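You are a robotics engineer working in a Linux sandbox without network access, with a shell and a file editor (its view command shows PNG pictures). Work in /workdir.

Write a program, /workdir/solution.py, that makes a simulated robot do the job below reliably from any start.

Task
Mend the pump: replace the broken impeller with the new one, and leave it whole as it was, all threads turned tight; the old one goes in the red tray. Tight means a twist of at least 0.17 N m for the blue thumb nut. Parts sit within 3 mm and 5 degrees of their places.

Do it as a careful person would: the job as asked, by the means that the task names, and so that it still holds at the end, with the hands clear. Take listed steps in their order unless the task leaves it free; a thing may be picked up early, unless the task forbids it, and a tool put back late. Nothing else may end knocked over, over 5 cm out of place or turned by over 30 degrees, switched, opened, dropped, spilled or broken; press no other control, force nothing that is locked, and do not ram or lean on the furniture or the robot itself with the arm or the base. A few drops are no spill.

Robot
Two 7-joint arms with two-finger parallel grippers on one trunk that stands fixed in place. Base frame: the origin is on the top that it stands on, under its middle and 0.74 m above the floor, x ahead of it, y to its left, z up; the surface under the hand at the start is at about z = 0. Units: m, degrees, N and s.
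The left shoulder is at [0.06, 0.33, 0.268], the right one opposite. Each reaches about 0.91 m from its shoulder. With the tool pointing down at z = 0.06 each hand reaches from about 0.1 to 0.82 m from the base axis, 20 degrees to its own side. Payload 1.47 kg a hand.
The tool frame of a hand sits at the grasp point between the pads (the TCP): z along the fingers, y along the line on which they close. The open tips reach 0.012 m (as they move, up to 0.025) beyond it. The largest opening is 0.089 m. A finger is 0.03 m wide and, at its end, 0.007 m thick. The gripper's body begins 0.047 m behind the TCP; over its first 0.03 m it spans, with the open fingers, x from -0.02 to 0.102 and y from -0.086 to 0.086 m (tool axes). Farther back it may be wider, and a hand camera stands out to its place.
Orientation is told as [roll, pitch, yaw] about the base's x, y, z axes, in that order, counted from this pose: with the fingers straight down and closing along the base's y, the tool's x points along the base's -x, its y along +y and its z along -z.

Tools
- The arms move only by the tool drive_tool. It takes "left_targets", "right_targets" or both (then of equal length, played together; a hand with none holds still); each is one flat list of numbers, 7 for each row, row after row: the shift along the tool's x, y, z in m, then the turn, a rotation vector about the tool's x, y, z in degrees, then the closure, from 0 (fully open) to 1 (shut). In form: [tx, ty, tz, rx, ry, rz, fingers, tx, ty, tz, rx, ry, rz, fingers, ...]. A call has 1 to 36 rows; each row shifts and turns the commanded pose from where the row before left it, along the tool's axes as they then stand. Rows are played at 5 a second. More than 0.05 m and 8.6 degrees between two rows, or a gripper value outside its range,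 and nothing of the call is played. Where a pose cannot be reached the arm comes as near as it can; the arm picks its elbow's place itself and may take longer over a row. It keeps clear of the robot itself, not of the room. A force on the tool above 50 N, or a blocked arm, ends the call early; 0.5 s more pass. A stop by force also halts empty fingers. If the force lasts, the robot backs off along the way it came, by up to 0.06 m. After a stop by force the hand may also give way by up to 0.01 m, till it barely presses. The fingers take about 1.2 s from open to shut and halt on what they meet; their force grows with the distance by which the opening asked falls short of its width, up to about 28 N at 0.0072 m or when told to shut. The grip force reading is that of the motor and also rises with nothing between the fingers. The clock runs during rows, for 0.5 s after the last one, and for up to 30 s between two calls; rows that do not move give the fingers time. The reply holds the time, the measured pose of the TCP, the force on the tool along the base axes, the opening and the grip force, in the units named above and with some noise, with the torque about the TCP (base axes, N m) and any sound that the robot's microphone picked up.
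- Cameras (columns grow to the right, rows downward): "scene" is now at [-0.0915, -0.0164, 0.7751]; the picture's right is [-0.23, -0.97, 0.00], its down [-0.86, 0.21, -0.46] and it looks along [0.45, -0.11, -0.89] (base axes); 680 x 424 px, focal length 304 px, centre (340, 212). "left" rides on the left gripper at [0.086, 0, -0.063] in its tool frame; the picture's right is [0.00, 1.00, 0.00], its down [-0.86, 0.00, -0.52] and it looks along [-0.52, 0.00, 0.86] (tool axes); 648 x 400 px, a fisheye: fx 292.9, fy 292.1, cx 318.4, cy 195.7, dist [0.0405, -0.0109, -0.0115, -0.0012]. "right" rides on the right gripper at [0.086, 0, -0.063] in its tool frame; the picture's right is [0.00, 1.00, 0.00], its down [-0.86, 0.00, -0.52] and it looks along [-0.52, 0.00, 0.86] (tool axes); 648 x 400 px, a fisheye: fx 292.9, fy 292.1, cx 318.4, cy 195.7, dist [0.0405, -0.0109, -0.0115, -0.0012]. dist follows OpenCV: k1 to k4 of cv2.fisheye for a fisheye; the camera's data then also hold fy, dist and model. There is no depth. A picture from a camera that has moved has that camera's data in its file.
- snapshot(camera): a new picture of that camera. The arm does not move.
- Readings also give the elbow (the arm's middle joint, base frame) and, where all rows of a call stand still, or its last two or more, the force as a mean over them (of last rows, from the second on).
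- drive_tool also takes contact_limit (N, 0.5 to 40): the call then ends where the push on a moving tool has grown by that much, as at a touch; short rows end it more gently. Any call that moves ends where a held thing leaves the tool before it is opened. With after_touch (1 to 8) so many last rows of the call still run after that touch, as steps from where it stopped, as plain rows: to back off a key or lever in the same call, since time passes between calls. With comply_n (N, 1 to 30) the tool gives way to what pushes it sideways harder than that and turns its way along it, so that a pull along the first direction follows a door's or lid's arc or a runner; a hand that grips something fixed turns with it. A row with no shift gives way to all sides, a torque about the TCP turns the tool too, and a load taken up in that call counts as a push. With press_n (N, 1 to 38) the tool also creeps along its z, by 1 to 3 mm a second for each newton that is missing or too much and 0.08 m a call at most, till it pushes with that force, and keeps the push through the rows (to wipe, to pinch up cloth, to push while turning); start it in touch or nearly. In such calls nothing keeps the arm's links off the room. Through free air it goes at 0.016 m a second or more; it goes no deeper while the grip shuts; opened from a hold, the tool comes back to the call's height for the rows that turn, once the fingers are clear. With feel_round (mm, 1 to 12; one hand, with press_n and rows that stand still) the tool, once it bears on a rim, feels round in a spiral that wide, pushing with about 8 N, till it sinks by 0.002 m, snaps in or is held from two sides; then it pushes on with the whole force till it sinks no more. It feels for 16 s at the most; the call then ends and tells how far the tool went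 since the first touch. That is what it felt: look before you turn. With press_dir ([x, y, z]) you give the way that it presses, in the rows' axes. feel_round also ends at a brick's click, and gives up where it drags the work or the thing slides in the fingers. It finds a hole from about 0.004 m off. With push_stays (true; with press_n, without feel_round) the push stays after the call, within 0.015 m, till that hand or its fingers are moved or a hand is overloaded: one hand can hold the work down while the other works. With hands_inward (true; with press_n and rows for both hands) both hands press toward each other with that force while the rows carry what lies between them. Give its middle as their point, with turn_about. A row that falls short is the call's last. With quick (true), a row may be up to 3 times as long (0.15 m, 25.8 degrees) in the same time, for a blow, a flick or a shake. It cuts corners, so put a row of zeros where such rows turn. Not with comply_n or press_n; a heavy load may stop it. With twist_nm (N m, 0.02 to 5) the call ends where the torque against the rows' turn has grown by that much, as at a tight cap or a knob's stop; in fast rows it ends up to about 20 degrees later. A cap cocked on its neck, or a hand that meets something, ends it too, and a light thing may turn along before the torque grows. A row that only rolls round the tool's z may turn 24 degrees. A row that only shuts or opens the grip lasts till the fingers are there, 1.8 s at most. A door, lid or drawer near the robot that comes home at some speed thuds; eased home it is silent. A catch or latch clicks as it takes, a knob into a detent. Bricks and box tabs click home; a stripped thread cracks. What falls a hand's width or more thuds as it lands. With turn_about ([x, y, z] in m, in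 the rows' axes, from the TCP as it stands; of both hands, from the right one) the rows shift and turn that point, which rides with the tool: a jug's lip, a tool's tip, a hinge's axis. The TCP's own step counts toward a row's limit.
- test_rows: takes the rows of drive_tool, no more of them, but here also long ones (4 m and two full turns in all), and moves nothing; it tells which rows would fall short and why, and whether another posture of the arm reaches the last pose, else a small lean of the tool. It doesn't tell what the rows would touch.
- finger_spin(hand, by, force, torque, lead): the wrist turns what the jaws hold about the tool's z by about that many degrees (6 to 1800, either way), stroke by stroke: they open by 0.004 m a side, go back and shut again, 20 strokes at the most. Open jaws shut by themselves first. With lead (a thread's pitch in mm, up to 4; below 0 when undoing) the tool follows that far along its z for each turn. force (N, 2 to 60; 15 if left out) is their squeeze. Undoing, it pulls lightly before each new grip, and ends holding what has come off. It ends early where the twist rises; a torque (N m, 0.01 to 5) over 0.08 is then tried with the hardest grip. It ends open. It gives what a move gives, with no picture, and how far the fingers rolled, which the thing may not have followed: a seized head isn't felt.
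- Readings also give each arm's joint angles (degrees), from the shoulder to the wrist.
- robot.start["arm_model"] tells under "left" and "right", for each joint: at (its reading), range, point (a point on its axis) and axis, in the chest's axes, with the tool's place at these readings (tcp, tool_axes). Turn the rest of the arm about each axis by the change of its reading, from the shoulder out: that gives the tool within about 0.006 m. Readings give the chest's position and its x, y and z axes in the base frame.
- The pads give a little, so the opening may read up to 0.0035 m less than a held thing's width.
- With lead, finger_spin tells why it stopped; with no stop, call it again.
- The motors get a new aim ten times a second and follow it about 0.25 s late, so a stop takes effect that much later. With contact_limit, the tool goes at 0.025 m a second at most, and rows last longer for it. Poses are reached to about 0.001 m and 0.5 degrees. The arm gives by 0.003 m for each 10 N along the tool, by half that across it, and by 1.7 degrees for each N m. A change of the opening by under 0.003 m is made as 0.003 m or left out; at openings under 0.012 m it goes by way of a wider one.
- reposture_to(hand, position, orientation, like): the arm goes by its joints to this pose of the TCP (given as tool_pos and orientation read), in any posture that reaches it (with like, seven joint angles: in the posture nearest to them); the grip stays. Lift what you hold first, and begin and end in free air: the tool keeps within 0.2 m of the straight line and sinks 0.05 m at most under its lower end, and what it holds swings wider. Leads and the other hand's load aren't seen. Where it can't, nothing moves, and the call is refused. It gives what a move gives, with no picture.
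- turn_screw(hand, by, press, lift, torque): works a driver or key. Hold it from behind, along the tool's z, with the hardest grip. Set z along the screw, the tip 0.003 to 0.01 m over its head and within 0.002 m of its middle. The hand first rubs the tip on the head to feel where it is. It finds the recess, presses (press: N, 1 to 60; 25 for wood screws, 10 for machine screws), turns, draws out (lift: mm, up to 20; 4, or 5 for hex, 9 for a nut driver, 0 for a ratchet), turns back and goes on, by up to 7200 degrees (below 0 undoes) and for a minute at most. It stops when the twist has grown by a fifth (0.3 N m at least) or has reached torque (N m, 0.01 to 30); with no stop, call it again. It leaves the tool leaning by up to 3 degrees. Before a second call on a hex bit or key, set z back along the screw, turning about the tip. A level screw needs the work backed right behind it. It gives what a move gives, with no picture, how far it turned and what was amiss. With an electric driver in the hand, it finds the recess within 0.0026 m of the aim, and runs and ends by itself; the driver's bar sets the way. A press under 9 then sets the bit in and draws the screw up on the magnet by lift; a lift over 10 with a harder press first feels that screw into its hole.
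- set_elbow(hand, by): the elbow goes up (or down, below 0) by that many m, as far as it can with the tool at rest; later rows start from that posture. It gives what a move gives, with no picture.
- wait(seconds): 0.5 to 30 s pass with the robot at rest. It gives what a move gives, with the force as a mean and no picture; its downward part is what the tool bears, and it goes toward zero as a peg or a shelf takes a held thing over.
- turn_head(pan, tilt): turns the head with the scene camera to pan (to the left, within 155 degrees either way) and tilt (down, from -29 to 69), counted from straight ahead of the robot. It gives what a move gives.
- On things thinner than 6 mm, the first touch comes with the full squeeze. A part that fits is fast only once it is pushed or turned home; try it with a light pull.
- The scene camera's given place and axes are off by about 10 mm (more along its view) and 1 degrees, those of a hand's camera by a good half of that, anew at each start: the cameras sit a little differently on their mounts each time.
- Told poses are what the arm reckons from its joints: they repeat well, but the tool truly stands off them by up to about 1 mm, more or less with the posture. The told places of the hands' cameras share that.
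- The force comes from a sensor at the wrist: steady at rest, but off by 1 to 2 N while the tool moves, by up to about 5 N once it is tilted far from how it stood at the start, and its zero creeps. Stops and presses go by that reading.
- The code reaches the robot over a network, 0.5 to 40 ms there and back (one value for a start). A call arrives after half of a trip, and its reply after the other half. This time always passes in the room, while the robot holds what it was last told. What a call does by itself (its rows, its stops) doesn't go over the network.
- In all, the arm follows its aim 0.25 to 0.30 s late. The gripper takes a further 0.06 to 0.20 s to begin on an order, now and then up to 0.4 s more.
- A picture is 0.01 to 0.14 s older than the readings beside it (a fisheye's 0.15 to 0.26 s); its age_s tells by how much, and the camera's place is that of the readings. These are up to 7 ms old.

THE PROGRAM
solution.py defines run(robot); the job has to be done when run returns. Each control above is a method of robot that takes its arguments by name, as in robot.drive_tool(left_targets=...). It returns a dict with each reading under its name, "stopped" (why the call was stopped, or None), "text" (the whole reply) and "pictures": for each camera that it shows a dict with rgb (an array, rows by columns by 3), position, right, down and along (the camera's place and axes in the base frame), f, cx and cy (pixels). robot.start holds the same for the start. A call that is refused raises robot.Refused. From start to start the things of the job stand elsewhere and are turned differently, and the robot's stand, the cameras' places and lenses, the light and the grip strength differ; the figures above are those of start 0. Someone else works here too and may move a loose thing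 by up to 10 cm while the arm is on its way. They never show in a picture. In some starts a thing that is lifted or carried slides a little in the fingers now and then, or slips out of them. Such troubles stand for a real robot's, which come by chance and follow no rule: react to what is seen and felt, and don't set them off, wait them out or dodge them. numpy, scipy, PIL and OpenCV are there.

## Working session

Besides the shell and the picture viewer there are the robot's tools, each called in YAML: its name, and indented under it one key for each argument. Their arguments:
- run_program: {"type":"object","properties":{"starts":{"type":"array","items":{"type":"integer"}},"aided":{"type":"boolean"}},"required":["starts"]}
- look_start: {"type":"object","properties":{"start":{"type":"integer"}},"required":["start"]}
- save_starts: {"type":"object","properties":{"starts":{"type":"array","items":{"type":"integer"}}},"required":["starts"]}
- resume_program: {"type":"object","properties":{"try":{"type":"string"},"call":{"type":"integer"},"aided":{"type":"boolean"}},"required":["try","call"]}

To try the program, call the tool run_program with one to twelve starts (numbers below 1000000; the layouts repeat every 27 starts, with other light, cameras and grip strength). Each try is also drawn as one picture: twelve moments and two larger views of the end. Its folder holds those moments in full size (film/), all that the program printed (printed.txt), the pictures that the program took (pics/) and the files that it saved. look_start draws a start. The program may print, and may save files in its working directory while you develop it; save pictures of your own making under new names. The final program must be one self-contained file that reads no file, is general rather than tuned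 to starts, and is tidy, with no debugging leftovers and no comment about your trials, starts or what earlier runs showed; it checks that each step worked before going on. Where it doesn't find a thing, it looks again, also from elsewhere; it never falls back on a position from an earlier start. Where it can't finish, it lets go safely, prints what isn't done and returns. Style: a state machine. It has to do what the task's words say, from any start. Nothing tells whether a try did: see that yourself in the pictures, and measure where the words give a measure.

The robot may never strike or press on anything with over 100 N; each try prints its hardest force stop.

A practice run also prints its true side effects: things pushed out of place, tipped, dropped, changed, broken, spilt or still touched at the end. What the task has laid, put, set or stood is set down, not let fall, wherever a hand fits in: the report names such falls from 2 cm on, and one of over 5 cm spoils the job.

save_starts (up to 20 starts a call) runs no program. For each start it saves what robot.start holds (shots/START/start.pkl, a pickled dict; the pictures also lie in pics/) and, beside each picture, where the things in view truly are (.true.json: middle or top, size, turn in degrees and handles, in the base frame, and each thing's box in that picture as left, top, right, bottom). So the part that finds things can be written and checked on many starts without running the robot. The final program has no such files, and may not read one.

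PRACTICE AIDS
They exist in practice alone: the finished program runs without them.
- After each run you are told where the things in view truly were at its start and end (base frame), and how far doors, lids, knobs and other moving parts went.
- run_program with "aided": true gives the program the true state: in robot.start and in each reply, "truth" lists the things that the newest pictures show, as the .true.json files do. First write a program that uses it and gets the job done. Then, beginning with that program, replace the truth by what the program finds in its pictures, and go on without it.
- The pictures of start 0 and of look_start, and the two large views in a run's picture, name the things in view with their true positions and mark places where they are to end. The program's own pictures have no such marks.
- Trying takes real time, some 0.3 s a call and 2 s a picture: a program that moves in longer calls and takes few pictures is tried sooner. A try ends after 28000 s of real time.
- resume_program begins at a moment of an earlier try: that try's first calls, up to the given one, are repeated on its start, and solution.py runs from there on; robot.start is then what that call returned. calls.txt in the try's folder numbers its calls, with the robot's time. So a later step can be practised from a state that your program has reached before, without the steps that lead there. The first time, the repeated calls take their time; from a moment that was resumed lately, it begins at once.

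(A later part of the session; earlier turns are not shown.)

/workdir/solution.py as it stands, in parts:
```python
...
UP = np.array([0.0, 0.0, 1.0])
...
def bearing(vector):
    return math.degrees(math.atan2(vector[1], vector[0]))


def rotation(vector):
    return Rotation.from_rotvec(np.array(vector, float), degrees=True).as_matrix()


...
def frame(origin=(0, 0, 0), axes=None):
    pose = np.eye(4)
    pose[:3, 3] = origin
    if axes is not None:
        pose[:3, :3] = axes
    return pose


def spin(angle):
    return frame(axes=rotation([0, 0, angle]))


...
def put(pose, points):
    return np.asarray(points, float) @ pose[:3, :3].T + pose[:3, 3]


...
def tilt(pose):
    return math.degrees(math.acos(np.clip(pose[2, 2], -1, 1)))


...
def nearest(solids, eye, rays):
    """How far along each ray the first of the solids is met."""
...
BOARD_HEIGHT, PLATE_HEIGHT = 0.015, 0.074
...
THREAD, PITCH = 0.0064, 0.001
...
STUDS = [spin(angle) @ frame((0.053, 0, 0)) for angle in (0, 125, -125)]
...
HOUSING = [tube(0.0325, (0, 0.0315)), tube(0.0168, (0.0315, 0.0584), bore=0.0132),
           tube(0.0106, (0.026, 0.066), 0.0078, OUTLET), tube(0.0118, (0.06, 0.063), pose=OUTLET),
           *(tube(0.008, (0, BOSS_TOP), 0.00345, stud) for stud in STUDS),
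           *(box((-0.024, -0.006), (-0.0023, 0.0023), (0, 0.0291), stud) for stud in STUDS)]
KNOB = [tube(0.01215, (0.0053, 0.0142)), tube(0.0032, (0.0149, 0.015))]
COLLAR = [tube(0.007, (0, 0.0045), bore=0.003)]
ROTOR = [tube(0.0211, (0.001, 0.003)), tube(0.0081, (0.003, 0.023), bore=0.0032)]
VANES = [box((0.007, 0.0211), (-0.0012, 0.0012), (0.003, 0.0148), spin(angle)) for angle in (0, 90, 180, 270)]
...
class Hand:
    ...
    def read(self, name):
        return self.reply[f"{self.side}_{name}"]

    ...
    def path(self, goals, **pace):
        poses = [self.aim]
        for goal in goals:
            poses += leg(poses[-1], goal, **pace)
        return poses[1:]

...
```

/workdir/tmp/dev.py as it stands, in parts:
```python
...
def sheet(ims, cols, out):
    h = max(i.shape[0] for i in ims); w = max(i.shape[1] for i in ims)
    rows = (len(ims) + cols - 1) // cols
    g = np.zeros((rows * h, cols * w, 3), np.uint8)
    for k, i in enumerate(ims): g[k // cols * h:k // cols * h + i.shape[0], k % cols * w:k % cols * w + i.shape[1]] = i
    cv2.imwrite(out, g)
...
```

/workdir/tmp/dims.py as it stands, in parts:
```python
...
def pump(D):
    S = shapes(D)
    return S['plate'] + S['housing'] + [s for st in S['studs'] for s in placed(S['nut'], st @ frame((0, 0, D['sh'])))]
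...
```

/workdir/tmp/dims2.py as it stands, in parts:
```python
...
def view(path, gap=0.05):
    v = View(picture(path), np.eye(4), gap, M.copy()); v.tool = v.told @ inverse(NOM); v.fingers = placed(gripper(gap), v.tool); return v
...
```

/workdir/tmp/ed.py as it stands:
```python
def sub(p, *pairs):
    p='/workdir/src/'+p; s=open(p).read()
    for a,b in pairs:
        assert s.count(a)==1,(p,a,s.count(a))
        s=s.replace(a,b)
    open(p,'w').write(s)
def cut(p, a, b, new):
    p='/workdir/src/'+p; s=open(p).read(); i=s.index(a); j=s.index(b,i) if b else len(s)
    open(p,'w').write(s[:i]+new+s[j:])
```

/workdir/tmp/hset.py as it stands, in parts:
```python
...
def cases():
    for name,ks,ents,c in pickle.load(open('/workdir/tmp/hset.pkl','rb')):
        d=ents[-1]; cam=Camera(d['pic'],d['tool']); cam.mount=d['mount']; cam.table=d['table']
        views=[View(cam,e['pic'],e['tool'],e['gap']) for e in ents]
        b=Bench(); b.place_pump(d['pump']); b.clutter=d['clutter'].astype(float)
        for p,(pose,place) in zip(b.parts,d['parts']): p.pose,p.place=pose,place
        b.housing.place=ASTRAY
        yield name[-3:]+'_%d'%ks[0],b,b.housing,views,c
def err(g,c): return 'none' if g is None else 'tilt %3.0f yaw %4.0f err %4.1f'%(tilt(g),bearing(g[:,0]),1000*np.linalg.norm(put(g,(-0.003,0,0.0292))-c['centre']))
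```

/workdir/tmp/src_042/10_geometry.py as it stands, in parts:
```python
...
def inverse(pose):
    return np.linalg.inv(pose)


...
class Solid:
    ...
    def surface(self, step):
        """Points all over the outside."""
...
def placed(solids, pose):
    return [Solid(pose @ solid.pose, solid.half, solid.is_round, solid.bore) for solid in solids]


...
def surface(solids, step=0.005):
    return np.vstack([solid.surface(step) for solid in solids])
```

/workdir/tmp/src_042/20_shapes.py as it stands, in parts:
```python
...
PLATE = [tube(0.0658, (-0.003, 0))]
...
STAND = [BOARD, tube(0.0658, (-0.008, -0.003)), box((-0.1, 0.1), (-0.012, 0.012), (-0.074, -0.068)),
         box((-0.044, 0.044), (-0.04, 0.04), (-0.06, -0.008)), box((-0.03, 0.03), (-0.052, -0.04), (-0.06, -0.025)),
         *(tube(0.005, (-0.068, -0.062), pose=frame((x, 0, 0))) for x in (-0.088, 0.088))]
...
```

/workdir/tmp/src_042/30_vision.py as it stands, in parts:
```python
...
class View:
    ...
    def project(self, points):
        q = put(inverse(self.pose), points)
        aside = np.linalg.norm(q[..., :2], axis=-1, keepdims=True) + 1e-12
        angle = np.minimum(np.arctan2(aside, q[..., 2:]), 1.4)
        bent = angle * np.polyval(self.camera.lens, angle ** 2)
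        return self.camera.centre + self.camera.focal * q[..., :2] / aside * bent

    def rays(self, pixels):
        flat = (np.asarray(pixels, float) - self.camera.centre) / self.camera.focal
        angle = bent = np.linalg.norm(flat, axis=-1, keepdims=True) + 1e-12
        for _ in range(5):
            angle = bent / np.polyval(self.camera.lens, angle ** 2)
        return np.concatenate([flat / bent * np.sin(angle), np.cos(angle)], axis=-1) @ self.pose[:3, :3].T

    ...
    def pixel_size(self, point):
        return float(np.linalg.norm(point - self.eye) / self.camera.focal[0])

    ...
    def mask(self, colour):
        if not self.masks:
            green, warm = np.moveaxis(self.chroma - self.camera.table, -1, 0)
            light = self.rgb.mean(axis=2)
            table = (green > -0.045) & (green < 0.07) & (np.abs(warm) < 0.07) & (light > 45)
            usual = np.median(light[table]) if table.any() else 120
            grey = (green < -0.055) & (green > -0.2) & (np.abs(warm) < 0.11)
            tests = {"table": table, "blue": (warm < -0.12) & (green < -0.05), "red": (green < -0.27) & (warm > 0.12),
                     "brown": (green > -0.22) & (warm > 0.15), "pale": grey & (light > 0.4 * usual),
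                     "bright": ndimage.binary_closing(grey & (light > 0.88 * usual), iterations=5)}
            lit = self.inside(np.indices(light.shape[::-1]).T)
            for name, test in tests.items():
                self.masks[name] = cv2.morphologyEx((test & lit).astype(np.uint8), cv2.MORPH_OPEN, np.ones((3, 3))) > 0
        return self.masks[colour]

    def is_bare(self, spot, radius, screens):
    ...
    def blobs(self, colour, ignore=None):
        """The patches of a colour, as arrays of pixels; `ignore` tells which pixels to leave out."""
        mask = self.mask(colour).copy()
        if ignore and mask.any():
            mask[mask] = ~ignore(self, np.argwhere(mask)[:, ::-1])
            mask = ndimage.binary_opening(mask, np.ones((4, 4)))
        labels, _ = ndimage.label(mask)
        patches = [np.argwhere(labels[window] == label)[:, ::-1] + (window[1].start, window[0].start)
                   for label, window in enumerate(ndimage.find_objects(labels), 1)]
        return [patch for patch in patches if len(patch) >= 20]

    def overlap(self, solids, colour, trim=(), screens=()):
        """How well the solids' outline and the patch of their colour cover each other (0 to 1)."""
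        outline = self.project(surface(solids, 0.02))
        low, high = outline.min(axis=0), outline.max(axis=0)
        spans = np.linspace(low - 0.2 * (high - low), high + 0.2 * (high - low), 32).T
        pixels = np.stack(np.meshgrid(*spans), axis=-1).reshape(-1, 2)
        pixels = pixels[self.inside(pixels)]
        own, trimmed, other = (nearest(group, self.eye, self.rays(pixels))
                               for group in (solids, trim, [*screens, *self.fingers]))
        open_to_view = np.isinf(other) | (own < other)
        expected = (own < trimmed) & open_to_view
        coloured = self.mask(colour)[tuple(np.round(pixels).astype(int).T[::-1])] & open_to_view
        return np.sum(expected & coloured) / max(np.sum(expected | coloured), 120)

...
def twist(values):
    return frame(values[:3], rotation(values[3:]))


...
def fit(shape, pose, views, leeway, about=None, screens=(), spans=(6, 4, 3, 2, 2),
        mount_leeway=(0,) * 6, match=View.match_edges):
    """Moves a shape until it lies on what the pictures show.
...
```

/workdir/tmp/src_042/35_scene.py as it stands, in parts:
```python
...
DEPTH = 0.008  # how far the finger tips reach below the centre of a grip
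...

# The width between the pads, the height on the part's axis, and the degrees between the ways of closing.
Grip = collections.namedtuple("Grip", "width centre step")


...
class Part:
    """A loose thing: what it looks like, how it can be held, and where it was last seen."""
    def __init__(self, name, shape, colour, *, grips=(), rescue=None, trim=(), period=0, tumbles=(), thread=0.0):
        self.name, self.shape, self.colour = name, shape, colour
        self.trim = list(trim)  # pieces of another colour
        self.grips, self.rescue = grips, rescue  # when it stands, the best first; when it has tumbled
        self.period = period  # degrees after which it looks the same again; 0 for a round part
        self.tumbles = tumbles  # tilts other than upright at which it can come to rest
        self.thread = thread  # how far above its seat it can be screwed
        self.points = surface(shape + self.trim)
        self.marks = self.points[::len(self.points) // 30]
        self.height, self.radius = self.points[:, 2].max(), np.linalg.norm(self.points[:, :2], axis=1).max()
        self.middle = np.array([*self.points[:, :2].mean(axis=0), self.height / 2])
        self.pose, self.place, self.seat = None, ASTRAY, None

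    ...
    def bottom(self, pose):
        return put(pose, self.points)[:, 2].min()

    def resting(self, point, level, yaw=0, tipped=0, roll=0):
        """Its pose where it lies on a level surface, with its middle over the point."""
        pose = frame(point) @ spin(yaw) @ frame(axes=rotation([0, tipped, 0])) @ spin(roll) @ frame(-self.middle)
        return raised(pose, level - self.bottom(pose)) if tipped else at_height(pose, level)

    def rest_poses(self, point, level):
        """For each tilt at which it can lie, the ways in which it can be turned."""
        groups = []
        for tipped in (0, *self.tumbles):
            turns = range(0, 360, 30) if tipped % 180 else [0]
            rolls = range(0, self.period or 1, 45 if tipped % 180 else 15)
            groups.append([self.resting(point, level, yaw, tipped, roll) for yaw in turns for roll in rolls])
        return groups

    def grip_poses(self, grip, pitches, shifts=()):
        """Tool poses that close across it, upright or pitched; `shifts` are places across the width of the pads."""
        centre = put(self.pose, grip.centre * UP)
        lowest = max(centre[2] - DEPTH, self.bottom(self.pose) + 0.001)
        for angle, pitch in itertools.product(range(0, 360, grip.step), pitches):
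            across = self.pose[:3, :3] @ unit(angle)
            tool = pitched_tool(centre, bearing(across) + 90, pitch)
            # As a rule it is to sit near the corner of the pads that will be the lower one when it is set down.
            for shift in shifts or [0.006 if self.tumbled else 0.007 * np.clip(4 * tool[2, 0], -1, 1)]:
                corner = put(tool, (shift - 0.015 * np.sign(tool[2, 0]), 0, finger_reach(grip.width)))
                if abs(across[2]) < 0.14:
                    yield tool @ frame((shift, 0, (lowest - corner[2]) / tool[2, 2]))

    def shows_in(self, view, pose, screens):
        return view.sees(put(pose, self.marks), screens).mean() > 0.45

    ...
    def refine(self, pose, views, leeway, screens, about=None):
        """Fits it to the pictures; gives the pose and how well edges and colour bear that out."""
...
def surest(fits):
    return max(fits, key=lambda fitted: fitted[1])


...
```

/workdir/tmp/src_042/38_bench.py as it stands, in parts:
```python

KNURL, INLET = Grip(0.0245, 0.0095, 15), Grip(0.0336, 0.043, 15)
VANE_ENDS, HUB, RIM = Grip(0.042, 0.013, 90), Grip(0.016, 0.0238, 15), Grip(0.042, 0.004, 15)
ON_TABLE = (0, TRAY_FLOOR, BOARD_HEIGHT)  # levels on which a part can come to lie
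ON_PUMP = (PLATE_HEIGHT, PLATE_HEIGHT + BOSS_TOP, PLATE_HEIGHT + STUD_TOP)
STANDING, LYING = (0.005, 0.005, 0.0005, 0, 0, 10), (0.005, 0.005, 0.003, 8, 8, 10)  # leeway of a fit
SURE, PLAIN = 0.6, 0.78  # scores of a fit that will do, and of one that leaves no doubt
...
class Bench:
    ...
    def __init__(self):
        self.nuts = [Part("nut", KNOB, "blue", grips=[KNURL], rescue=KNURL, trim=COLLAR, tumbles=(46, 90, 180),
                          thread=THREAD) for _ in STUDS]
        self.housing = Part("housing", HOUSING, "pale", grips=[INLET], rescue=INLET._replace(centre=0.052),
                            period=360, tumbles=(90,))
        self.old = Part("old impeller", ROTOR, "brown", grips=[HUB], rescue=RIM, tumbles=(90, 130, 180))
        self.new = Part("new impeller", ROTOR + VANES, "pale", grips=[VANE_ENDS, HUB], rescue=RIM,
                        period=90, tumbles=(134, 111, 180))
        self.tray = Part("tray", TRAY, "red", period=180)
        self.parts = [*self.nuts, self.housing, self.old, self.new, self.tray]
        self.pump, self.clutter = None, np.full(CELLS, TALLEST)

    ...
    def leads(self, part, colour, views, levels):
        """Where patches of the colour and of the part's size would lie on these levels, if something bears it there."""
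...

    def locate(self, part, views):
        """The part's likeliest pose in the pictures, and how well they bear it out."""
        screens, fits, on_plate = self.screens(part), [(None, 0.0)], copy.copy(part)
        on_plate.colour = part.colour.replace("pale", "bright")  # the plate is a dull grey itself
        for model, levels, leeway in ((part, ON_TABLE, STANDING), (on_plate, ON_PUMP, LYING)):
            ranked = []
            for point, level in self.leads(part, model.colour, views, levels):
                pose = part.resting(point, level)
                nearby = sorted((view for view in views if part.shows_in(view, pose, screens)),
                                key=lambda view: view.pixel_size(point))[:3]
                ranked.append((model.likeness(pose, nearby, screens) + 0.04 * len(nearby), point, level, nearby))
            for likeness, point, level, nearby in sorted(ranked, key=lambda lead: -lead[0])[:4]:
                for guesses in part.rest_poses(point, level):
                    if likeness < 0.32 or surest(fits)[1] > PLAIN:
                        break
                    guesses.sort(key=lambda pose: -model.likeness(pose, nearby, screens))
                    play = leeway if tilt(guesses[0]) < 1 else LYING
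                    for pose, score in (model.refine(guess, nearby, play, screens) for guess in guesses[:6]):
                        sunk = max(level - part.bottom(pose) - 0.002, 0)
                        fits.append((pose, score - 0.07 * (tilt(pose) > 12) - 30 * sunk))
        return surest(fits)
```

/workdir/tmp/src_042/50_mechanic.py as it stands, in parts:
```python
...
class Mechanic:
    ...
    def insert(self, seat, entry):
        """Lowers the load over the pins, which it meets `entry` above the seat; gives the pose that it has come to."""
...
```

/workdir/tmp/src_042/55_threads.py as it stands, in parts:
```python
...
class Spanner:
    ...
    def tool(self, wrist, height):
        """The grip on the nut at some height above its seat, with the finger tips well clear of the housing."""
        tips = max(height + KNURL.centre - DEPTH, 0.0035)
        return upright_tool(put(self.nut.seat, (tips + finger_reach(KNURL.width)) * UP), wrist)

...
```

```bash
cd /workdir && cat > tmp/e1.py <<'E'
import sys; sys.path.insert(0,'tmp')
from ed import *
sub('35_scene.py',
("""# The width between the pads, the height on the part's axis, and the degrees between the ways of closing.
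Grip = collections.namedtuple("Grip", "width centre step")
""","""# The width between the pads, the point of the part between them, and the degrees between the ways of closing.
Grip = collections.namedtuple("Grip", "width centre step")
"""),
("""        self.tumbles = tumbles  # tilts other than upright at which it can come to rest
""","""        self.tumbles = dict(tumbles)  # the tilts at which it can come to rest, and how it can then be rolled
"""),
('''    def resting(self, point, level, yaw=0, tipped=0, roll=0):
        """Its pose where it lies on a level surface, with its middle over the point."""
        pose = frame(point) @ spin(yaw) @ frame(axes=rotation([0, tipped, 0])) @ spin(roll) @ frame(-self.middle)
''','''    def turned(self, point, yaw, tipped, roll):
        """Its pose with the middle at the point, rolled about its own axis and tipped toward `yaw`."""
        return frame(point) @ spin(yaw) @ frame(axes=rotation([0, tipped, 0])) @ spin(roll) @ frame(-self.middle)

    def resting(self, point, level, yaw=0, tipped=0, roll=0):
        """Its pose where it lies on a level surface, with its middle over the point."""
        pose = self.turned(point, yaw, tipped, roll)
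'''),
('''        groups = []
        for tipped in (0, *self.tumbles):
            turns = range(0, 360, 30) if tipped % 180 else [0]
            rolls = range(0, self.period or 1, 45 if tipped % 180 else 15)
            groups.append([self.resting(point, level, yaw, tipped, roll) for yaw in turns for roll in rolls])
        return groups
''','''        upright = [self.resting(point, level, roll=roll) for roll in self.rolls]
        return [upright] + [[self.resting(point, level, yaw, tipped, roll) for roll in rolls
                             for yaw in (range(0, 360, 30) if tipped < 180 else self.rolls)]
                            for tipped, rolls in self.tumbles.items()]
'''),
("""        self.period = period  # degrees after which it looks the same again; 0 for a round part
""","""        self.period = period  # degrees after which it looks the same again; 0 for a round part
        self.rolls = range(0, period or 1, 15)
"""),
("centre = put(self.pose, grip.centre * UP)","centre = put(self.pose, grip.centre)"),
)
sub('38_bench.py',
("""KNURL, INLET = Grip(0.0245, 0.0095, 15), Grip(0.0336, 0.043, 15)
VANE_ENDS, HUB, RIM = Grip(0.042, 0.013, 90), Grip(0.016, 0.0238, 15), Grip(0.042, 0.004, 15)
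""","""KNURL, INLET, MOUTH = Grip(0.0245, 0.0095 * UP, 15), Grip(0.0336, 0.043 * UP, 15), Grip(0.0336, 0.052 * UP, 15)
VANE_ENDS, HUB, RIM = Grip(0.042, 0.013 * UP, 90), Grip(0.016, 0.0238 * UP, 15), Grip(0.042, 0.004 * UP, 15)
"""),
("""        self.nuts = [Part("nut", KNOB, "blue", grips=[KNURL], rescue=KNURL, trim=COLLAR, tumbles=(46, 90, 180),
                          thread=THREAD) for _ in STUDS]
        self.housing = Part("housing", HOUSING, "pale", grips=[INLET], rescue=INLET._replace(centre=0.052),
                            period=360, tumbles=(90,))
        self.old = Part("old impeller", ROTOR, "brown", grips=[HUB], rescue=RIM, tumbles=(90, 130, 180))
        self.new = Part("new impeller", ROTOR + VANES, "pale", grips=[VANE_ENDS, HUB], rescue=RIM,
                        period=90, tumbles=(134, 111, 180))
""","""        self.nuts = [Part("nut", KNOB, "blue", grips=[KNURL], rescue=KNURL, trim=COLLAR, thread=THREAD,
                          tumbles={46: [0], 90: [0], 180: [0]}) for _ in STUDS]
        self.housing = Part("housing", HOUSING, "pale", grips=[INLET], rescue=MOUTH, period=360,
                            tumbles={144: [157, -157], 121: [62, -62], 90: [62, -62, 157, -157], 180: [0]})
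        self.old = Part("old impeller", ROTOR, "brown", grips=[HUB], rescue=RIM, tumbles={90: [0], 130: [0], 180: [0]})
        self.new = Part("new impeller", ROTOR + VANES, "pale", grips=[VANE_ENDS, HUB], rescue=RIM, period=90,
                        tumbles={134: [0, 45], 111: [0, 45], 180: [0]})
"""))
s=open('src/50_mechanic.py').read().replace('grip.centre * UP','grip.centre'); open('src/50_mechanic.py','w').write(s)
sub('55_threads.py',("KNURL.centre - DEPTH","KNURL.centre[2] - DEPTH"))
sub('30_vision.py',("""        own, trimmed, other = (nearest(group, self.eye, self.rays(pixels))
                               for group in (solids, trim, [*screens, *self.fingers]))
""","""        eye, rays = self.eye, self.rays(pixels)
        own, trimmed, other = (nearest(group, eye, rays) for group in (solids, trim, [*screens, *self.fingers]))
"""))
cut('38_bench.py','    def locate(self',None,'''    def guesses(self, part, point, level):
        """Groups of poses in which the part can lie at a point. On the pump it can also hang outward, off a stud."""
        away = bearing(point - self.pump[:3, 3])
        hanging = [[part.turned(point, away, tipped, roll) for roll in part.rolls] for tipped in HANGING]
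        upright, *tumbled = part.rest_poses(point, level)
        return [upright, *(hanging if level == PLATE_HEIGHT and part is self.housing else []), *tumbled]

    def locate(self, part, views):
        """The part's likeliest pose in the pictures, and how well they bear it out."""
        screens, fits, on_plate = self.screens(part), [(None, 0.0)], copy.copy(part)
        on_plate.colour = part.colour.replace("pale", "bright")  # the plate is a dull grey itself
        for model, levels, leeway in ((part, ON_TABLE, STANDING), (on_plate, ON_PUMP, LYING)):
            ranked = []
            for point, level in self.leads(part, model.colour, views, levels):
                pose = part.resting(point, level)
                nearby = sorted((view for view in views if part.shows_in(view, pose, screens)),
                                key=lambda view: view.pixel_size(point))[:3]
                ranked.append((model.likeness(pose, nearby, screens) + 0.04 * len(nearby), point, level, nearby))
            for likeness, point, level, nearby in sorted(ranked, key=lambda lead: -lead[0])[:4]:
                for guesses in self.guesses(part, point, level):
                    if likeness < 0.32 or surest(fits)[1] > PLAIN:
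                        break
                    guesses.sort(key=lambda pose: -model.likeness(pose, nearby, screens))
                    play = leeway if tilt(guesses[0]) < 1 else LYING
                    for pose, score in (model.refine(guess, nearby, play, screens) for guess in guesses[:6]):
                        sunk = max(min(level, part.bottom(guesses[0])) - part.bottom(pose) - 0.002, 0)
                        fits.append((pose, score - 0.07 * (tilt(pose) > 12) - 30 * sunk))
                        DBG(model, point, level, guesses[0], pose, score, fits[-1][1])
        return surest(fits)
''')
sub('38_bench.py',("STANDING, LYING =","HANGING = (18, 47)  # tilts at which the housing gets caught on the studs\nDBG = lambda *a: 0\nSTANDING, LYING ="))
E
python3 tmp/e1.py && mv src/95_exp.py /tmp/ && ./build.sh && cat > tmp/hl8.py <<'E'
import sys; sys.path.insert(0,'/workdir/tmp')
from hset import *
import solution
sel=sys.argv[2:]
for i,(name,b,part,views,c) in enumerate(cases()):
    if sel and name not in sel or not sel and i%2!=int(sys.argv[1]): continue
    rec=[]
    solution.DBG=lambda *a: rec.append(a)
    t=time.time(); g,s=b.locate(part,views)
    print(name,c['tilt'],int(c['yaw']),'%.2f'%s,err(g,c),'%.0fs'%(time.time()-t),len(rec),flush=True)
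    if sel:
        for a in sorted(rec,key=lambda a:-a[5])[:8]: print('     ',a[0].colour,np.round(1000*(a[1]-c['centre'])),'g%.0f'%tilt(a[3]),err(a[4],c),'%.2f %.2f'%a[5:7])
E
(python3 tmp/hl8.py 0 > tmp/a0.txt & python3 tmp/hl8.py 1 > tmp/a1.txt; wait) ; cat tmp/a0.txt tmp/a1.txt
```

```text
1820 solution.py
Still running in the background as job /tmp/bash_jobs.1000/7a52db29da1c (pid 12742).
```

```bash
cd /workdir && sleep 120; cat tmp/a0.txt tmp/a1.txt; uptime
```

```text
194_20 48 -36 0.43 tilt  39 yaw  -38 err  2.7 295s 252
170_18 23 -55 0.36 tilt   0 yaw  145 err 109.6 235s 222
173_18 12 -51 0.51 tilt 140 yaw  118 err 396.8 299s 264
186_39 6 -120 0.73 tilt   6 yaw -120 err  0.8 311s 264
171_18 47 8 0.48 tilt  97 yaw -131 err 35.2 254s 252
 21:20:37 up 18:21,  0 users,  load average: 2.00, 1.95, 1.65
```

```bash
cd /workdir && kill -- -$(cat /tmp/bash_jobs.1000/7a52db29da1c/pid); cat > tmp/e2.py <<'E'
import sys; sys.path.insert(0,'tmp')
from ed import *
sub('30_vision.py',
("""                self.masks[name] = cv2.morphologyEx((test & lit).astype(np.uint8), cv2.MORPH_OPEN, np.ones((3, 3))) > 0
""","""                self.masks[name] = cv2.morphologyEx((test & lit).astype(np.uint8), cv2.MORPH_OPEN, np.ones((3, 3))) > 0
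            self.masks["bright"] = (self.masks["bright"] + 1.0 * (self.masks["pale"] | self.masks["bright"])) / 2
"""),
("mask = self.mask(colour).copy()","mask = self.mask(colour) == 1"),
("""T[::-1])] & open_to_view
        return np.sum(expected & coloured) / max(np.sum(expected | coloured), 120)""",
"""T[::-1])] * open_to_view
        return np.sum(expected * coloured) / max(np.sum(np.maximum(expected, coloured)), 120)"""))
cut('38_bench.py','    def locate(self',None,'''    def locate(self, part, views):
        """The part's likeliest pose in the pictures, and how well they bear it out."""
        screens, fits, on_plate = self.screens(part), [(None, 0.0)], copy.copy(part)
        on_plate.colour = part.colour.replace("pale", "bright")  # the plate is a dull grey itself
        for model, levels, leeway in ((part, ON_TABLE, STANDING), (on_plate, ON_PUMP, LYING)):
            ranked = []
            for point, level in self.leads(part, model.colour, views, levels):
                pose = part.resting(point, level)
                nearby = sorted((view for view in views if part.shows_in(view, pose, screens)),
                                key=lambda view: view.pixel_size(point))[:3]
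                ranked.append((model.likeness(pose, nearby, screens) + 0.04 * len(nearby), point, level, nearby))
            for likeness, point, level, nearby in sorted(ranked, key=lambda lead: -lead[0])[:4]:
                if likeness < 0.32 or surest(fits)[1] > PLAIN:
                    break
                groups = [sorted(((pose, model.likeness(pose, nearby, screens)) for pose in group),
                                 key=lambda guess: -guess[1])[:6] for group in self.guesses(part, point, level)]
                least = max(group[0][1] for group in groups) - MARGIN
                for group in groups:
                    if surest(fits)[1] > PLAIN:
                        break
                    for guess, lik in (guess for guess in group if guess[1] > least):
                        play, pose, score, last = leeway if tilt(guess) < 1 else LYING, guess, 0, -1
                        while score > last + 0.02 and score < PLAIN and (last < 0 or score > 0.45):
                            last, (pose, score) = score, model.refine(pose, nearby, play, screens)
                        sunk = max(min(level, part.bottom(guess)) - part.bottom(pose) - 0.002, 0)
                        fits.append((pose, score - 0.07 * (tilt(pose) > 12) - 30 * sunk))
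                        DBG(model, point, level, guess, pose, score, fits[-1][1], lik, least + MARGIN)
        return surest(fits)
''')
sub('38_bench.py',("DBG = ","MARGIN = 0.06\nDBG = "))
E
python3 tmp/e2.py && ./build.sh && sed -i "s/if sel:/if 1:/; s/\[:8\]/[:4]/; s/'%.2f %.2f'%a\[5:7\]/'%.2f %.2f lik %.2f of %.2f'%a[5:9]/" tmp/hl8.py && export OMP_NUM_THREADS=1 OPENBLAS_NUM_THREADS=1 && (python3 tmp/hl8.py 0 > tmp/a0.txt & python3 tmp/hl8.py 1 > tmp/a1.txt; wait) ; cat tmp/a0.txt tmp/a1.txt
```

```text
1828 solution.py
Still running in the background as job /tmp/bash_jobs.1000/c682ebdd9585 (pid 12794).
```

```bash
cd /workdir && cat tmp/a0.txt tmp/a1.txt; ps aux | grep hl8 | head; top -bn1 | head -10
```

```text
194_20 48 -36 0.44 tilt  87 yaw  114 err 38.7 116s 73
      bright [-17.  10.   1.] g18 tilt  36 yaw  -34 err  5.6 0.56 0.10 lik 0.69 of 0.74
      pale [ -9.   0. -73.] g90 tilt  87 yaw  114 err 38.7 0.51 0.44 lik 0.70 of 0.70
      pale [ -9.   0. -73.] g90 tilt  89 yaw   -9 err 30.4 0.50 0.43 lik 0.65 of 0.70
      bright [-17.  10.   1.] g47 tilt  42 yaw  -39 err 11.2 0.49 0.42 lik 0.69 of 0.74
170_18 23 -55 0.41 tilt  20 yaw  -51 err  8.2 114s 91
      bright [-10.  12. -10.] g180 tilt 150 yaw  -53 err 24.1 0.56 0.06 lik 0.55 of 0.60
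      bright [-10.  12. -10.] g18 tilt  20 yaw  -51 err  8.2 0.48 0.41 lik 0.57 of 0.60
      bright [-10.  12. -10.] g0 tilt  22 yaw  -59 err 14.9 0.47 -0.06 lik 0.58 of 0.60
      bright [-10.  12. -10.] g18 tilt  27 yaw  -56 err 17.4 0.46 0.39 lik 0.56 of 0.60
173_18 12 -51 0.81 tilt  12 yaw  -51 err  1.1 116s 81
      bright [-13.  12.  -9.] g0 tilt  12 yaw  -51 err  1.1 0.82 0.81 lik 0.66 of 0.67
      pale [-187. -335.  -83.] g144 tilt 147 yaw  115 err 390.4 0.58 0.51 lik 0.68 of 0.73
      pale [-173. -344.  -83.] g90 tilt 111 yaw  118 err 386.8 0.56 0.49 lik 0.72 of 0.74
      pale [-173. -344.  -83.] g90 tilt 107 yaw  107 err 371.5 0.55 0.48 lik 0.71 of 0.74
175_37 47 -102 0.48 tilt  48 yaw -104 err  6.0 151s 94
      bright [-13.   6.   4.] g47 tilt  48 yaw -104 err  6.0 0.56 0.48 lik 0.60 of 0.66
      bright [-13.   6.   4.] g18 tilt  30 yaw -106 err  9.9 0.52 0.05 lik 0.62 of 0.66
      pale [-23.  15. -70.] g90 tilt 101 yaw  -30 err 42.8 0.49 0.42 lik 0.68 of 0.68
      pale [-10.   5. -55.] g90 tilt  90 yaw   60 err 16.6 0.48 0.41 lik 0.65 of 0.68
167_18 144 -26 0.76 tilt 144 yaw  -26 err  0.4 69s 50
      pale [-9.  1. -2.] g144 tilt 144 yaw  -26 err  0.4 0.83 0.76 lik 0.82 of 0.82
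      pale [-14.   1.  13.] g144 tilt 144 yaw  -26 err  0.4 0.78 0.30 lik 0.72 of 0.72
      pale [-14.   1.  13.] g0 tilt   0 yaw  -24 err 15.0 0.53 0.53 lik 0.69 of 0.72
      pale [-14.   1.  13.] g0 tilt   0 yaw  -24 err 15.1 0.49 0.49 lik 0.69 of 0.72
171_29 144 69 0.79 tilt 144 yaw   69 err  1.9 2s 2
186_39 6 -120 0.82 tilt   6 yaw -120 err  0.8 42s 35
      bright [7. 3. 0.] g18 tilt   6 yaw -120 err  0.8 0.82 0.82 lik 0.65 of 0.65
      bright [7. 3. 0.] g0 tilt   6 yaw -120 err  0.8 0.82 0.73 lik 0.59 of 0.65
      pale [-27. -21. -59.] g90 tilt  83 yaw -165 err 73.0 0.44 0.09 lik 0.57 of 0.62
      pale [-27. -21. -59.] g90 tilt  93 yaw  -41 err 30.8 0.43 0.36 lik 0.62 of 0.62
171_18 47 8 0.49 tilt  96 yaw -130 err 36.0 128s 96
      bright [13.  6.  4.] g18 tilt  47 yaw    8 err  0.5 0.88 0.10 lik 0.61 of 0.66
      pale [  1. -10. -70.] g90 tilt  96 yaw -130 err 36.0 0.56 0.49 lik 0.74 of 0.75
      pale [  1. -10. -70.] g90 tilt  49 yaw    0 err 26.1 0.55 0.48 lik 0.70 of 0.75
      pale [  1. -10. -70.] g90 tilt  94 yaw -171 err 42.0 0.55 0.48 lik 0.70 of 0.75
175_26 48 -75 0.61 tilt  48 yaw  -74 err  0.9 122s 89
      bright [-15.   3.   4.] g47 tilt  48 yaw  -74 err  0.9 0.83 0.61 lik 0.60 of 0.62
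      bright [-15.   3.   4.] g47 tilt  48 yaw  -74 err  0.9 0.83 0.56 lik 0.59 of 0.62
      bright [-15.   3.   4.] g18 tilt  48 yaw  -74 err  0.9 0.83 0.13 lik 0.60 of 0.62
      bright [-15.   3.   4.] g18 tilt  40 yaw  -75 err  3.8 0.60 0.02 lik 0.62 of 0.62
175_48 15 -57 0.76 tilt  15 yaw  -57 err  1.4 168s 112
      bright [-6. 17. -1.] g0 tilt  15 yaw  -57 err  1.5 0.83 0.46 lik 0.65 of 0.65
      bright [-6. 17. -1.] g18 tilt  15 yaw  -57 err  1.4 0.83 0.76 lik 0.59 of 0.65
      bright [-6. 17. -1.] g0 tilt  15 yaw  -57 err  1.5 0.83 0.46 lik 0.64 of 0.65
      bright [-6. 17. -1.] g144 tilt 132 yaw   61 err  9.4 0.48 -0.09 lik 0.61 of 0.65
170_29 144 12 0.79 tilt 144 yaw   12 err  1.4 8s 11
      pale [-10.  -3.  -2.] g180 tilt 144 yaw   12 err  1.4 0.86 0.79 lik 0.66 of 0.67
      pale [-10.  -3.  -2.] g144 tilt 144 yaw   12 err  1.5 0.85 0.78 lik 0.62 of 0.67
      pale [-10.  -3.  -2.] g144 tilt 141 yaw   14 err  1.1 0.75 0.65 lik 0.64 of 0.67
      pale [-10.  -3.  -2.] g0 tilt   0 yaw    1 err  8.6 0.57 0.57 lik 0.67 of 0.67
172_18 144 -89 0.69 tilt 144 yaw  -89 err  1.1 64s 51
      pale [-1.  9. -2.] g144 tilt 144 yaw  -89 err  1.1 0.76 0.69 lik 0.63 of 0.63
      pale [-246.  383.   -2.] g90 tilt  97 yaw   66 err 449.2 0.56 0.49 lik 0.68 of 0.71
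      pale [-246.  383.   -2.] g90 tilt  88 yaw   83 err 468.3 0.52 0.45 lik 0.67 of 0.71
      pale [-246.  383.   -2.] g180 tilt 167 yaw   68 err 472.2 0.52 0.42 lik 0.65 of 0.71
175_59 144 -38 0.82 tilt 144 yaw  -38 err  0.6 6s 5
      pale [-8. 21. -2.] g144 tilt 144 yaw  -38 err  0.6 0.89 0.82 lik 0.63 of 0.63
      pale [-8. 21. -2.] g144 tilt 144 yaw  -38 err  0.6 0.89 0.82 lik 0.59 of 0.63
      pale [-8. 21. -2.] g144 tilt 128 yaw  -75 err  6.1 0.54 0.25 lik 0.60 of 0.63
      pale [-8. 21. -2.] g144 tilt 151 yaw   61 err 12.0 0.53 0.46 lik 0.59 of 0.63
agent    12828  0.0  0.0   4320  2596 ?        S    21:32   0:00 grep hl8
top - 21:32:08 up 18:32,  0 users,  load average: 1.14, 1.68, 1.74
Tasks: 83 total, 2 running, 81 sleep, 0 d-sleep, 0 stopped, 0 zombie
%Cpu(s): 48.8 us,  2.4 sy,  0.0 ni, 48.8 id,  0.0 wa,  0.0 hi,  0.0 si,  0.0 st 
MiB Mem :   3984.7 total,   3398.2 free,    470.7 used,    367.8 buff/cache     
MiB Swap:      0.0 total,      0.0 free,      0.0 used.   3514.0 avail Mem 

  PID USER      PR  NI    VIRT    RES    SHR S  %CPU  %MEM     TIME+ COMMAND
12808 agent     20   0  449484 147572  49212 R  98.9   3.6  10:48.16 python3.13
10745 root      20   0       0      0      0 I   4.9   0.0   3:06.86 kdamond.0
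    1 root      10 -10   66384  14240  10076 S   0.0   0.3   7:20.85 process_a+
```

```bash
cd /workdir && tail -12 tmp/a0.txt | cut -c1-120; cat > tmp/hl9.py <<'E'
import sys; sys.path.insert(0,'/workdir/tmp')
from hset import *
sel=sys.argv[1:]
for i,(name,b,part,views,c) in enumerate(cases()):
    if name not in sel: continue
    screens=b.screens(part); m=copy.copy(part); m.colour='bright'
    leads=[l for l in b.leads(part,'bright',views,ON_PUMP) if l[1]==PLATE_HEIGHT]
    point,level=max(leads,key=lambda l:m.likeness(part.resting(*l),views,screens))
    gs=sorted((g for grp in b.guesses(part,point,level)[:3] for g in grp),key=lambda g:-m.likeness(g,views,screens))[:6]
    fs=sorted((m.refine(g,views,LYING,screens) for g in gs),key=lambda f:-f[1])
    print(name,c['tilt'],c['yaw'],[('%.2f'%s,err(g,c)) for g,s in fs[:3]])
    for size in (1,1.6):
      for mode in ('fit','lik'):
        out=[];t=time.time()
        for seed in range(3):
            rng=np.random.default_rng(seed); best=fs[0]
            if mode=='fit':
                for k in range(30):
                    about=frame(put(best[0],part.middle))
                    g=about@twist(rng.normal(size=6)*size*(0.003,0.003,0.003,5,5,5))@inverse(about)@best[0]
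                    g,sup=fit(part.shape,g,views,LYING,about,screens)
                    best=surest([best,(g,math.sqrt(sup*m.likeness(g,views,screens)))])
                    if best[1]>0.75: break
            else:
                pose=best[0]; about=frame(put(pose,part.middle)); mean=np.zeros(6); cov=np.diag(size*np.array((0.004,0.004,0.004,7,7,7)))**2
                f=lambda s: about@twist(s)@inverse(about)@pose
                for k in range(8):
                    st=np.array(sorted(rng.multivariate_normal(mean,cov,50),key=lambda s:-m.likeness(f(s),views,screens))[:12])
                    cov=(st-mean).T@(st-mean)/12; mean=st.mean(0)
                best=m.refine(f(mean),views,LYING,screens)
            out.append('%.2f/%d'%(best[1],k))
        print('   ',size,mode,out,'%.1fs'%((time.time()-t)/3),flush=True)
E
export OMP_NUM_THREADS=1 OPENBLAS_NUM_THREADS=1 && (python3 tmp/hl9.py 194_20 170_18 175_48 > tmp/a2.txt & python3 tmp/hl9.py 175_37 175_26 171_18 > tmp/a3.txt; wait) ; cat tmp/a2.txt tmp/a3.txt
```

```text
      bright [-13.   6.   4.] g18 tilt  30 yaw -106 err  9.9 0.52 0.05 lik 0.62 of 0.66
      pale [-23.  15. -70.] g90 tilt 101 yaw  -30 err 42.8 0.49 0.42 lik 0.68 of 0.68
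      pale [-10.   5. -55.] g90 tilt  90 yaw   60 err 16.6 0.48 0.41 lik 0.65 of 0.68
167_18 144 -26 0.76 tilt 144 yaw  -26 err  0.4 69s 50
      pale [-9.  1. -2.] g144 tilt 144 yaw  -26 err  0.4 0.83 0.76 lik 0.82 of 0.82
      pale [-14.   1.  13.] g144 tilt 144 yaw  -26 err  0.4 0.78 0.30 lik 0.72 of 0.72
      pale [-14.   1.  13.] g0 tilt   0 yaw  -24 err 15.0 0.53 0.53 lik 0.69 of 0.72
      pale [-14.   1.  13.] g0 tilt   0 yaw  -24 err 15.1 0.49 0.49 lik 0.69 of 0.72
171_29 144 69 0.79 tilt 144 yaw   69 err  1.9 2s 2
      pale [-11.   1.  -2.] g144 tilt 144 yaw   69 err  2.7 0.87 0.78 lik 0.75 of 0.75
      pale [-11.   1.  -2.] g144 tilt 144 yaw   69 err  1.9 0.86 0.79 lik 0.72 of 0.75
173_29 121 -47 0.55 tilt 144 yaw -114 err  4.1 97s 67
194_20 48 -36.0 [('0.59', 'tilt  53 yaw  -41 err  5.8'), ('0.48', 'tilt  42 yaw  -40 err 11.8'), ('0.48', 'tilt  29 yaw  -36 err 14.2')]
    1 fit ['0.77/0', '0.84/9', '0.84/16'] 1.7s
    1 lik ['0.84/7', '0.85/7', '0.84/7'] 12.0s
    1.6 fit ['0.59/29', '0.59/29', '0.59/29'] 5.4s
    1.6 lik ['0.84/7', '0.84/7', '0.85/7'] 11.6s
170_18 23 -55.0 [('0.48', 'tilt  21 yaw  -59 err 14.3'), ('0.46', 'tilt  27 yaw  -56 err 17.3'), ('0.46', 'tilt  19 yaw  -52 err 10.3')]
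    1 fit ['0.54/29', '0.49/29', '0.49/29'] 6.3s
    1 lik ['0.47/7', '0.44/7', '0.47/7'] 8.5s
    1.6 fit ['0.50/29', '0.48/29', '0.48/29'] 3.9s
    1.6 lik ['0.46/7', '0.48/7', '0.46/7'] 6.4s
175_48 15 -57.0 [('0.82', 'tilt  15 yaw  -57 err  1.4'), ('0.63', 'tilt  11 yaw  -57 err  2.0'), ('0.57', 'tilt  12 yaw  -55 err  2.5')]
    1 fit ['0.83/0', '0.82/0', '0.82/0'] 0.2s
    1 lik ['0.83/7', '0.82/7', '0.83/7'] 9.7s
    1.6 fit ['0.82/0', '0.82/0', '0.82/0'] 0.1s
    1.6 lik ['0.83/7', '0.83/7', '0.83/7'] 7.9s
171_18 47 8.0 [('0.46', 'tilt  27 yaw -110 err  3.1'), ('0.44', 'tilt  17 yaw -114 err  3.6'), ('0.41', 'tilt  14 yaw -123 err  3.3')]
    1 fit ['0.51/29', '0.51/29', '0.47/29'] 5.9s
    1 lik ['0.46/7', '0.46/7', '0.48/7'] 10.1s
    1.6 fit ['0.46/29', '0.57/29', '0.49/29'] 5.3s
    1.6 lik ['0.47/7', '0.47/7', '0.48/7'] 10.9s
175_26 48 -75.0 [('0.83', 'tilt  48 yaw  -74 err  0.9'), ('0.56', 'tilt  37 yaw  -76 err  4.6'), ('0.51', 'tilt  36 yaw  -78 err  5.7')]
    1 fit ['0.83/0', '0.83/0', '0.83/0'] 0.2s
    1 lik ['0.83/7', '0.83/7', '0.83/7'] 9.4s
    1.6 fit ['0.83/0', '0.83/0', '0.83/0'] 0.1s
    1.6 lik ['0.83/7', '0.83/7', '0.83/7'] 7.5s
175_37 47 -102.0 [('0.48', 'tilt  28 yaw -105 err  8.4'), ('0.45', 'tilt   6 yaw -110 err  9.2'), ('0.44', 'tilt  10 yaw -114 err  9.6')]
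    1 fit ['0.51/29', '0.62/29', '0.71/29'] 3.1s
    1 lik ['0.86/7', '0.61/7', '0.86/7'] 6.7s
    1.6 fit ['0.51/29', '0.56/29', '0.51/29'] 3.2s
    1.6 lik ['0.86/7', '0.65/7', '0.86/7'] 7.0s
```

```bash
cd /workdir && cat > tmp/hl10.py <<'E'
import sys; sys.path.insert(0,'/workdir/tmp')
from hset import *
ims=[]
for name,b,part,views,c in list(cases())[:8]:
    for v in views:
        u,w=v.project(b.pump[:3,3]).astype(int); u=np.clip(u,120,528); w=np.clip(w,120,280)
        im=v.rgb[...,::-1].copy(); m=v.mask('bright')==1; e=m&~ndimage.binary_erosion(m); im[e]=(0,0,255)
        ims.append(cv2.resize(np.clip(im[w-120:w+120,u-120:u+120],0,255).astype(np.uint8),None,fx=1.2,fy=1.2))
sheet(ims,4,'/workdir/tmp/o.png')
E
python3 tmp/hl10.py; tail -8 tmp/a0.txt | cut -c1-120
```

```text
      pale [-365. -546.   -1.] g90 tilt 120 yaw   37 err 646.9 0.57 0.50 lik 0.66 of 0.70
      pale [-365. -546.   -1.] g90 tilt 136 yaw   84 err 641.7 0.54 0.47 lik 0.70 of 0.70
      pale [-365. -546.   -1.] g90 tilt 112 yaw   10 err 664.0 0.54 0.47 lik 0.70 of 0.70
175_18 0 -176 0.38 tilt   0 yaw  -54 err 603.7 152s 97
      pale [ -9. -15.   0.] g121 tilt 121 yaw  104 err 11.8 0.38 0.31 lik 0.52 of 0.52
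      pale [ 197. -224.    0.] g121 tilt 122 yaw  -46 err 295.8 0.38 0.09 lik 0.32 of 0.36
      pale [ 202. -568.    0.] g0 tilt   0 yaw  -54 err 603.7 0.38 0.38 lik 0.38 of 0.42
      pale [ 197. -224.    0.] g90 tilt  84 yaw  110 err 291.2 0.37 -0.03 lik 0.34 of 0.36
```

View /workdir/tmp/o.png

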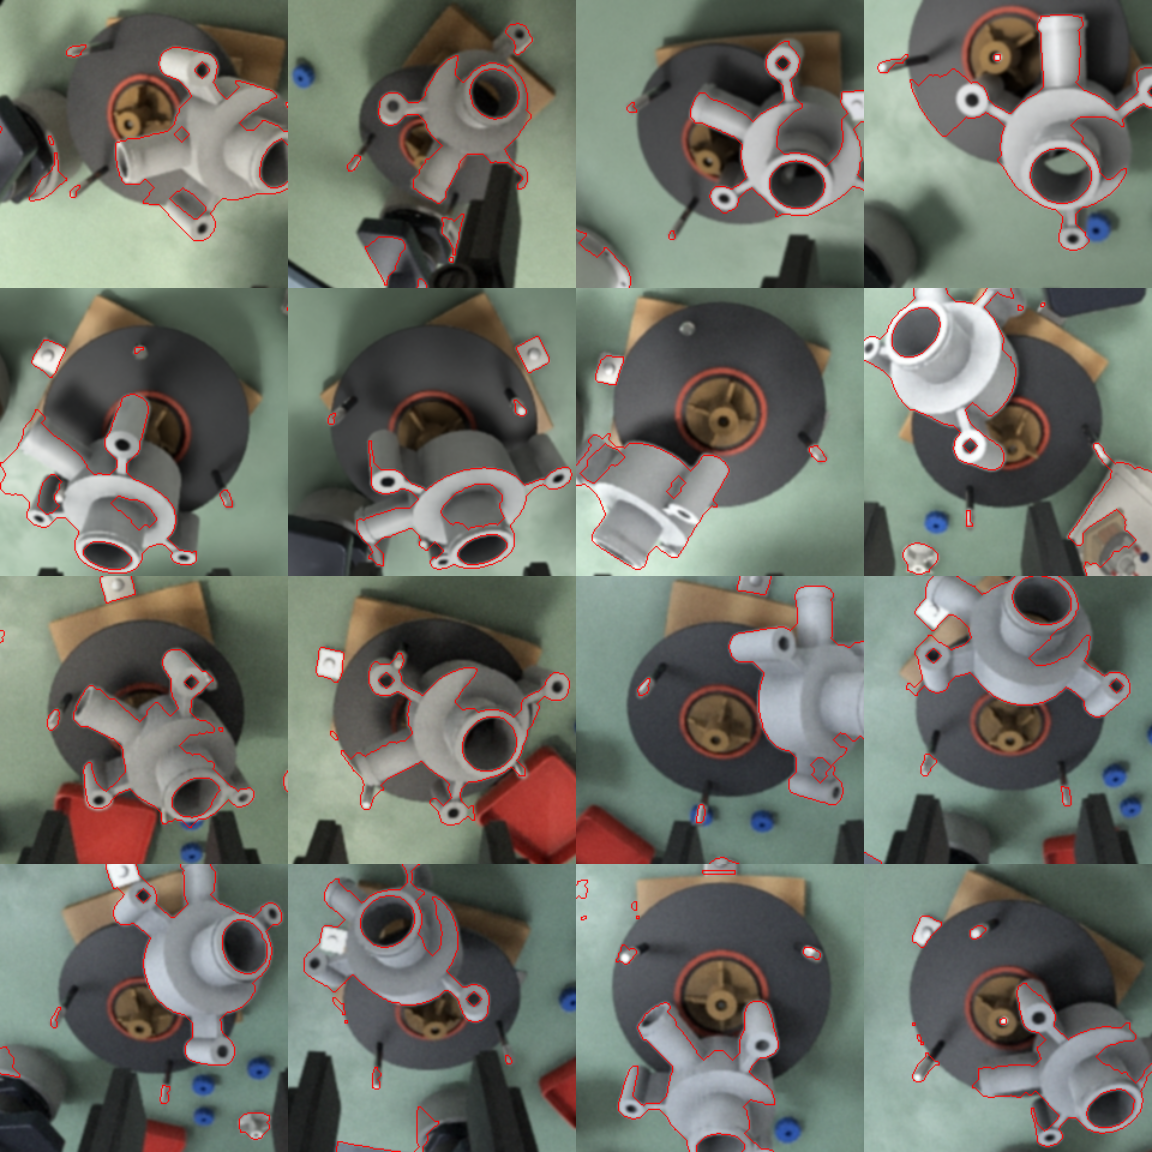

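```bash
cd /workdir && cat > tmp/hl11.py <<'E'
import sys; sys.path.insert(0,'/workdir/tmp')
from hset import *
ims=[]
def offplate(v,pump,k=1.45):
    outline=cv2.convexHull(v.project(surface(placed(PLATE+STAND[1:2],pump))).astype(np.int32))
    on=ndimage.binary_dilation(cv2.fillConvexPoly(np.zeros(v.rgb.shape[:2],np.uint8),outline,1)>0,iterations=2)
    light=v.rgb.mean(axis=2)
    return v.mask('pale')&(~on|(light>k*np.percentile(light[on],40)))
if __name__=='__main__':
  for name,b,part,views,c in list(cases())[:8]:
    for v in views:
        u,w=v.project(b.pump[:3,3]).astype(int); u=np.clip(u,120,528); w=np.clip(w,120,280)
        im=v.rgb[...,::-1].copy(); m=offplate(v,b.pump); im[m]*=(0.5,1,1.6)
        ims.append(cv2.resize(np.clip(im[w-120:w+120,u-120:u+120],0,255).astype(np.uint8),None,fx=1.1,fy=1.1))
  sheet(ims,4,'/workdir/tmp/o.png')
E
python3 tmp/hl11.py
```

```text
(no output)
```

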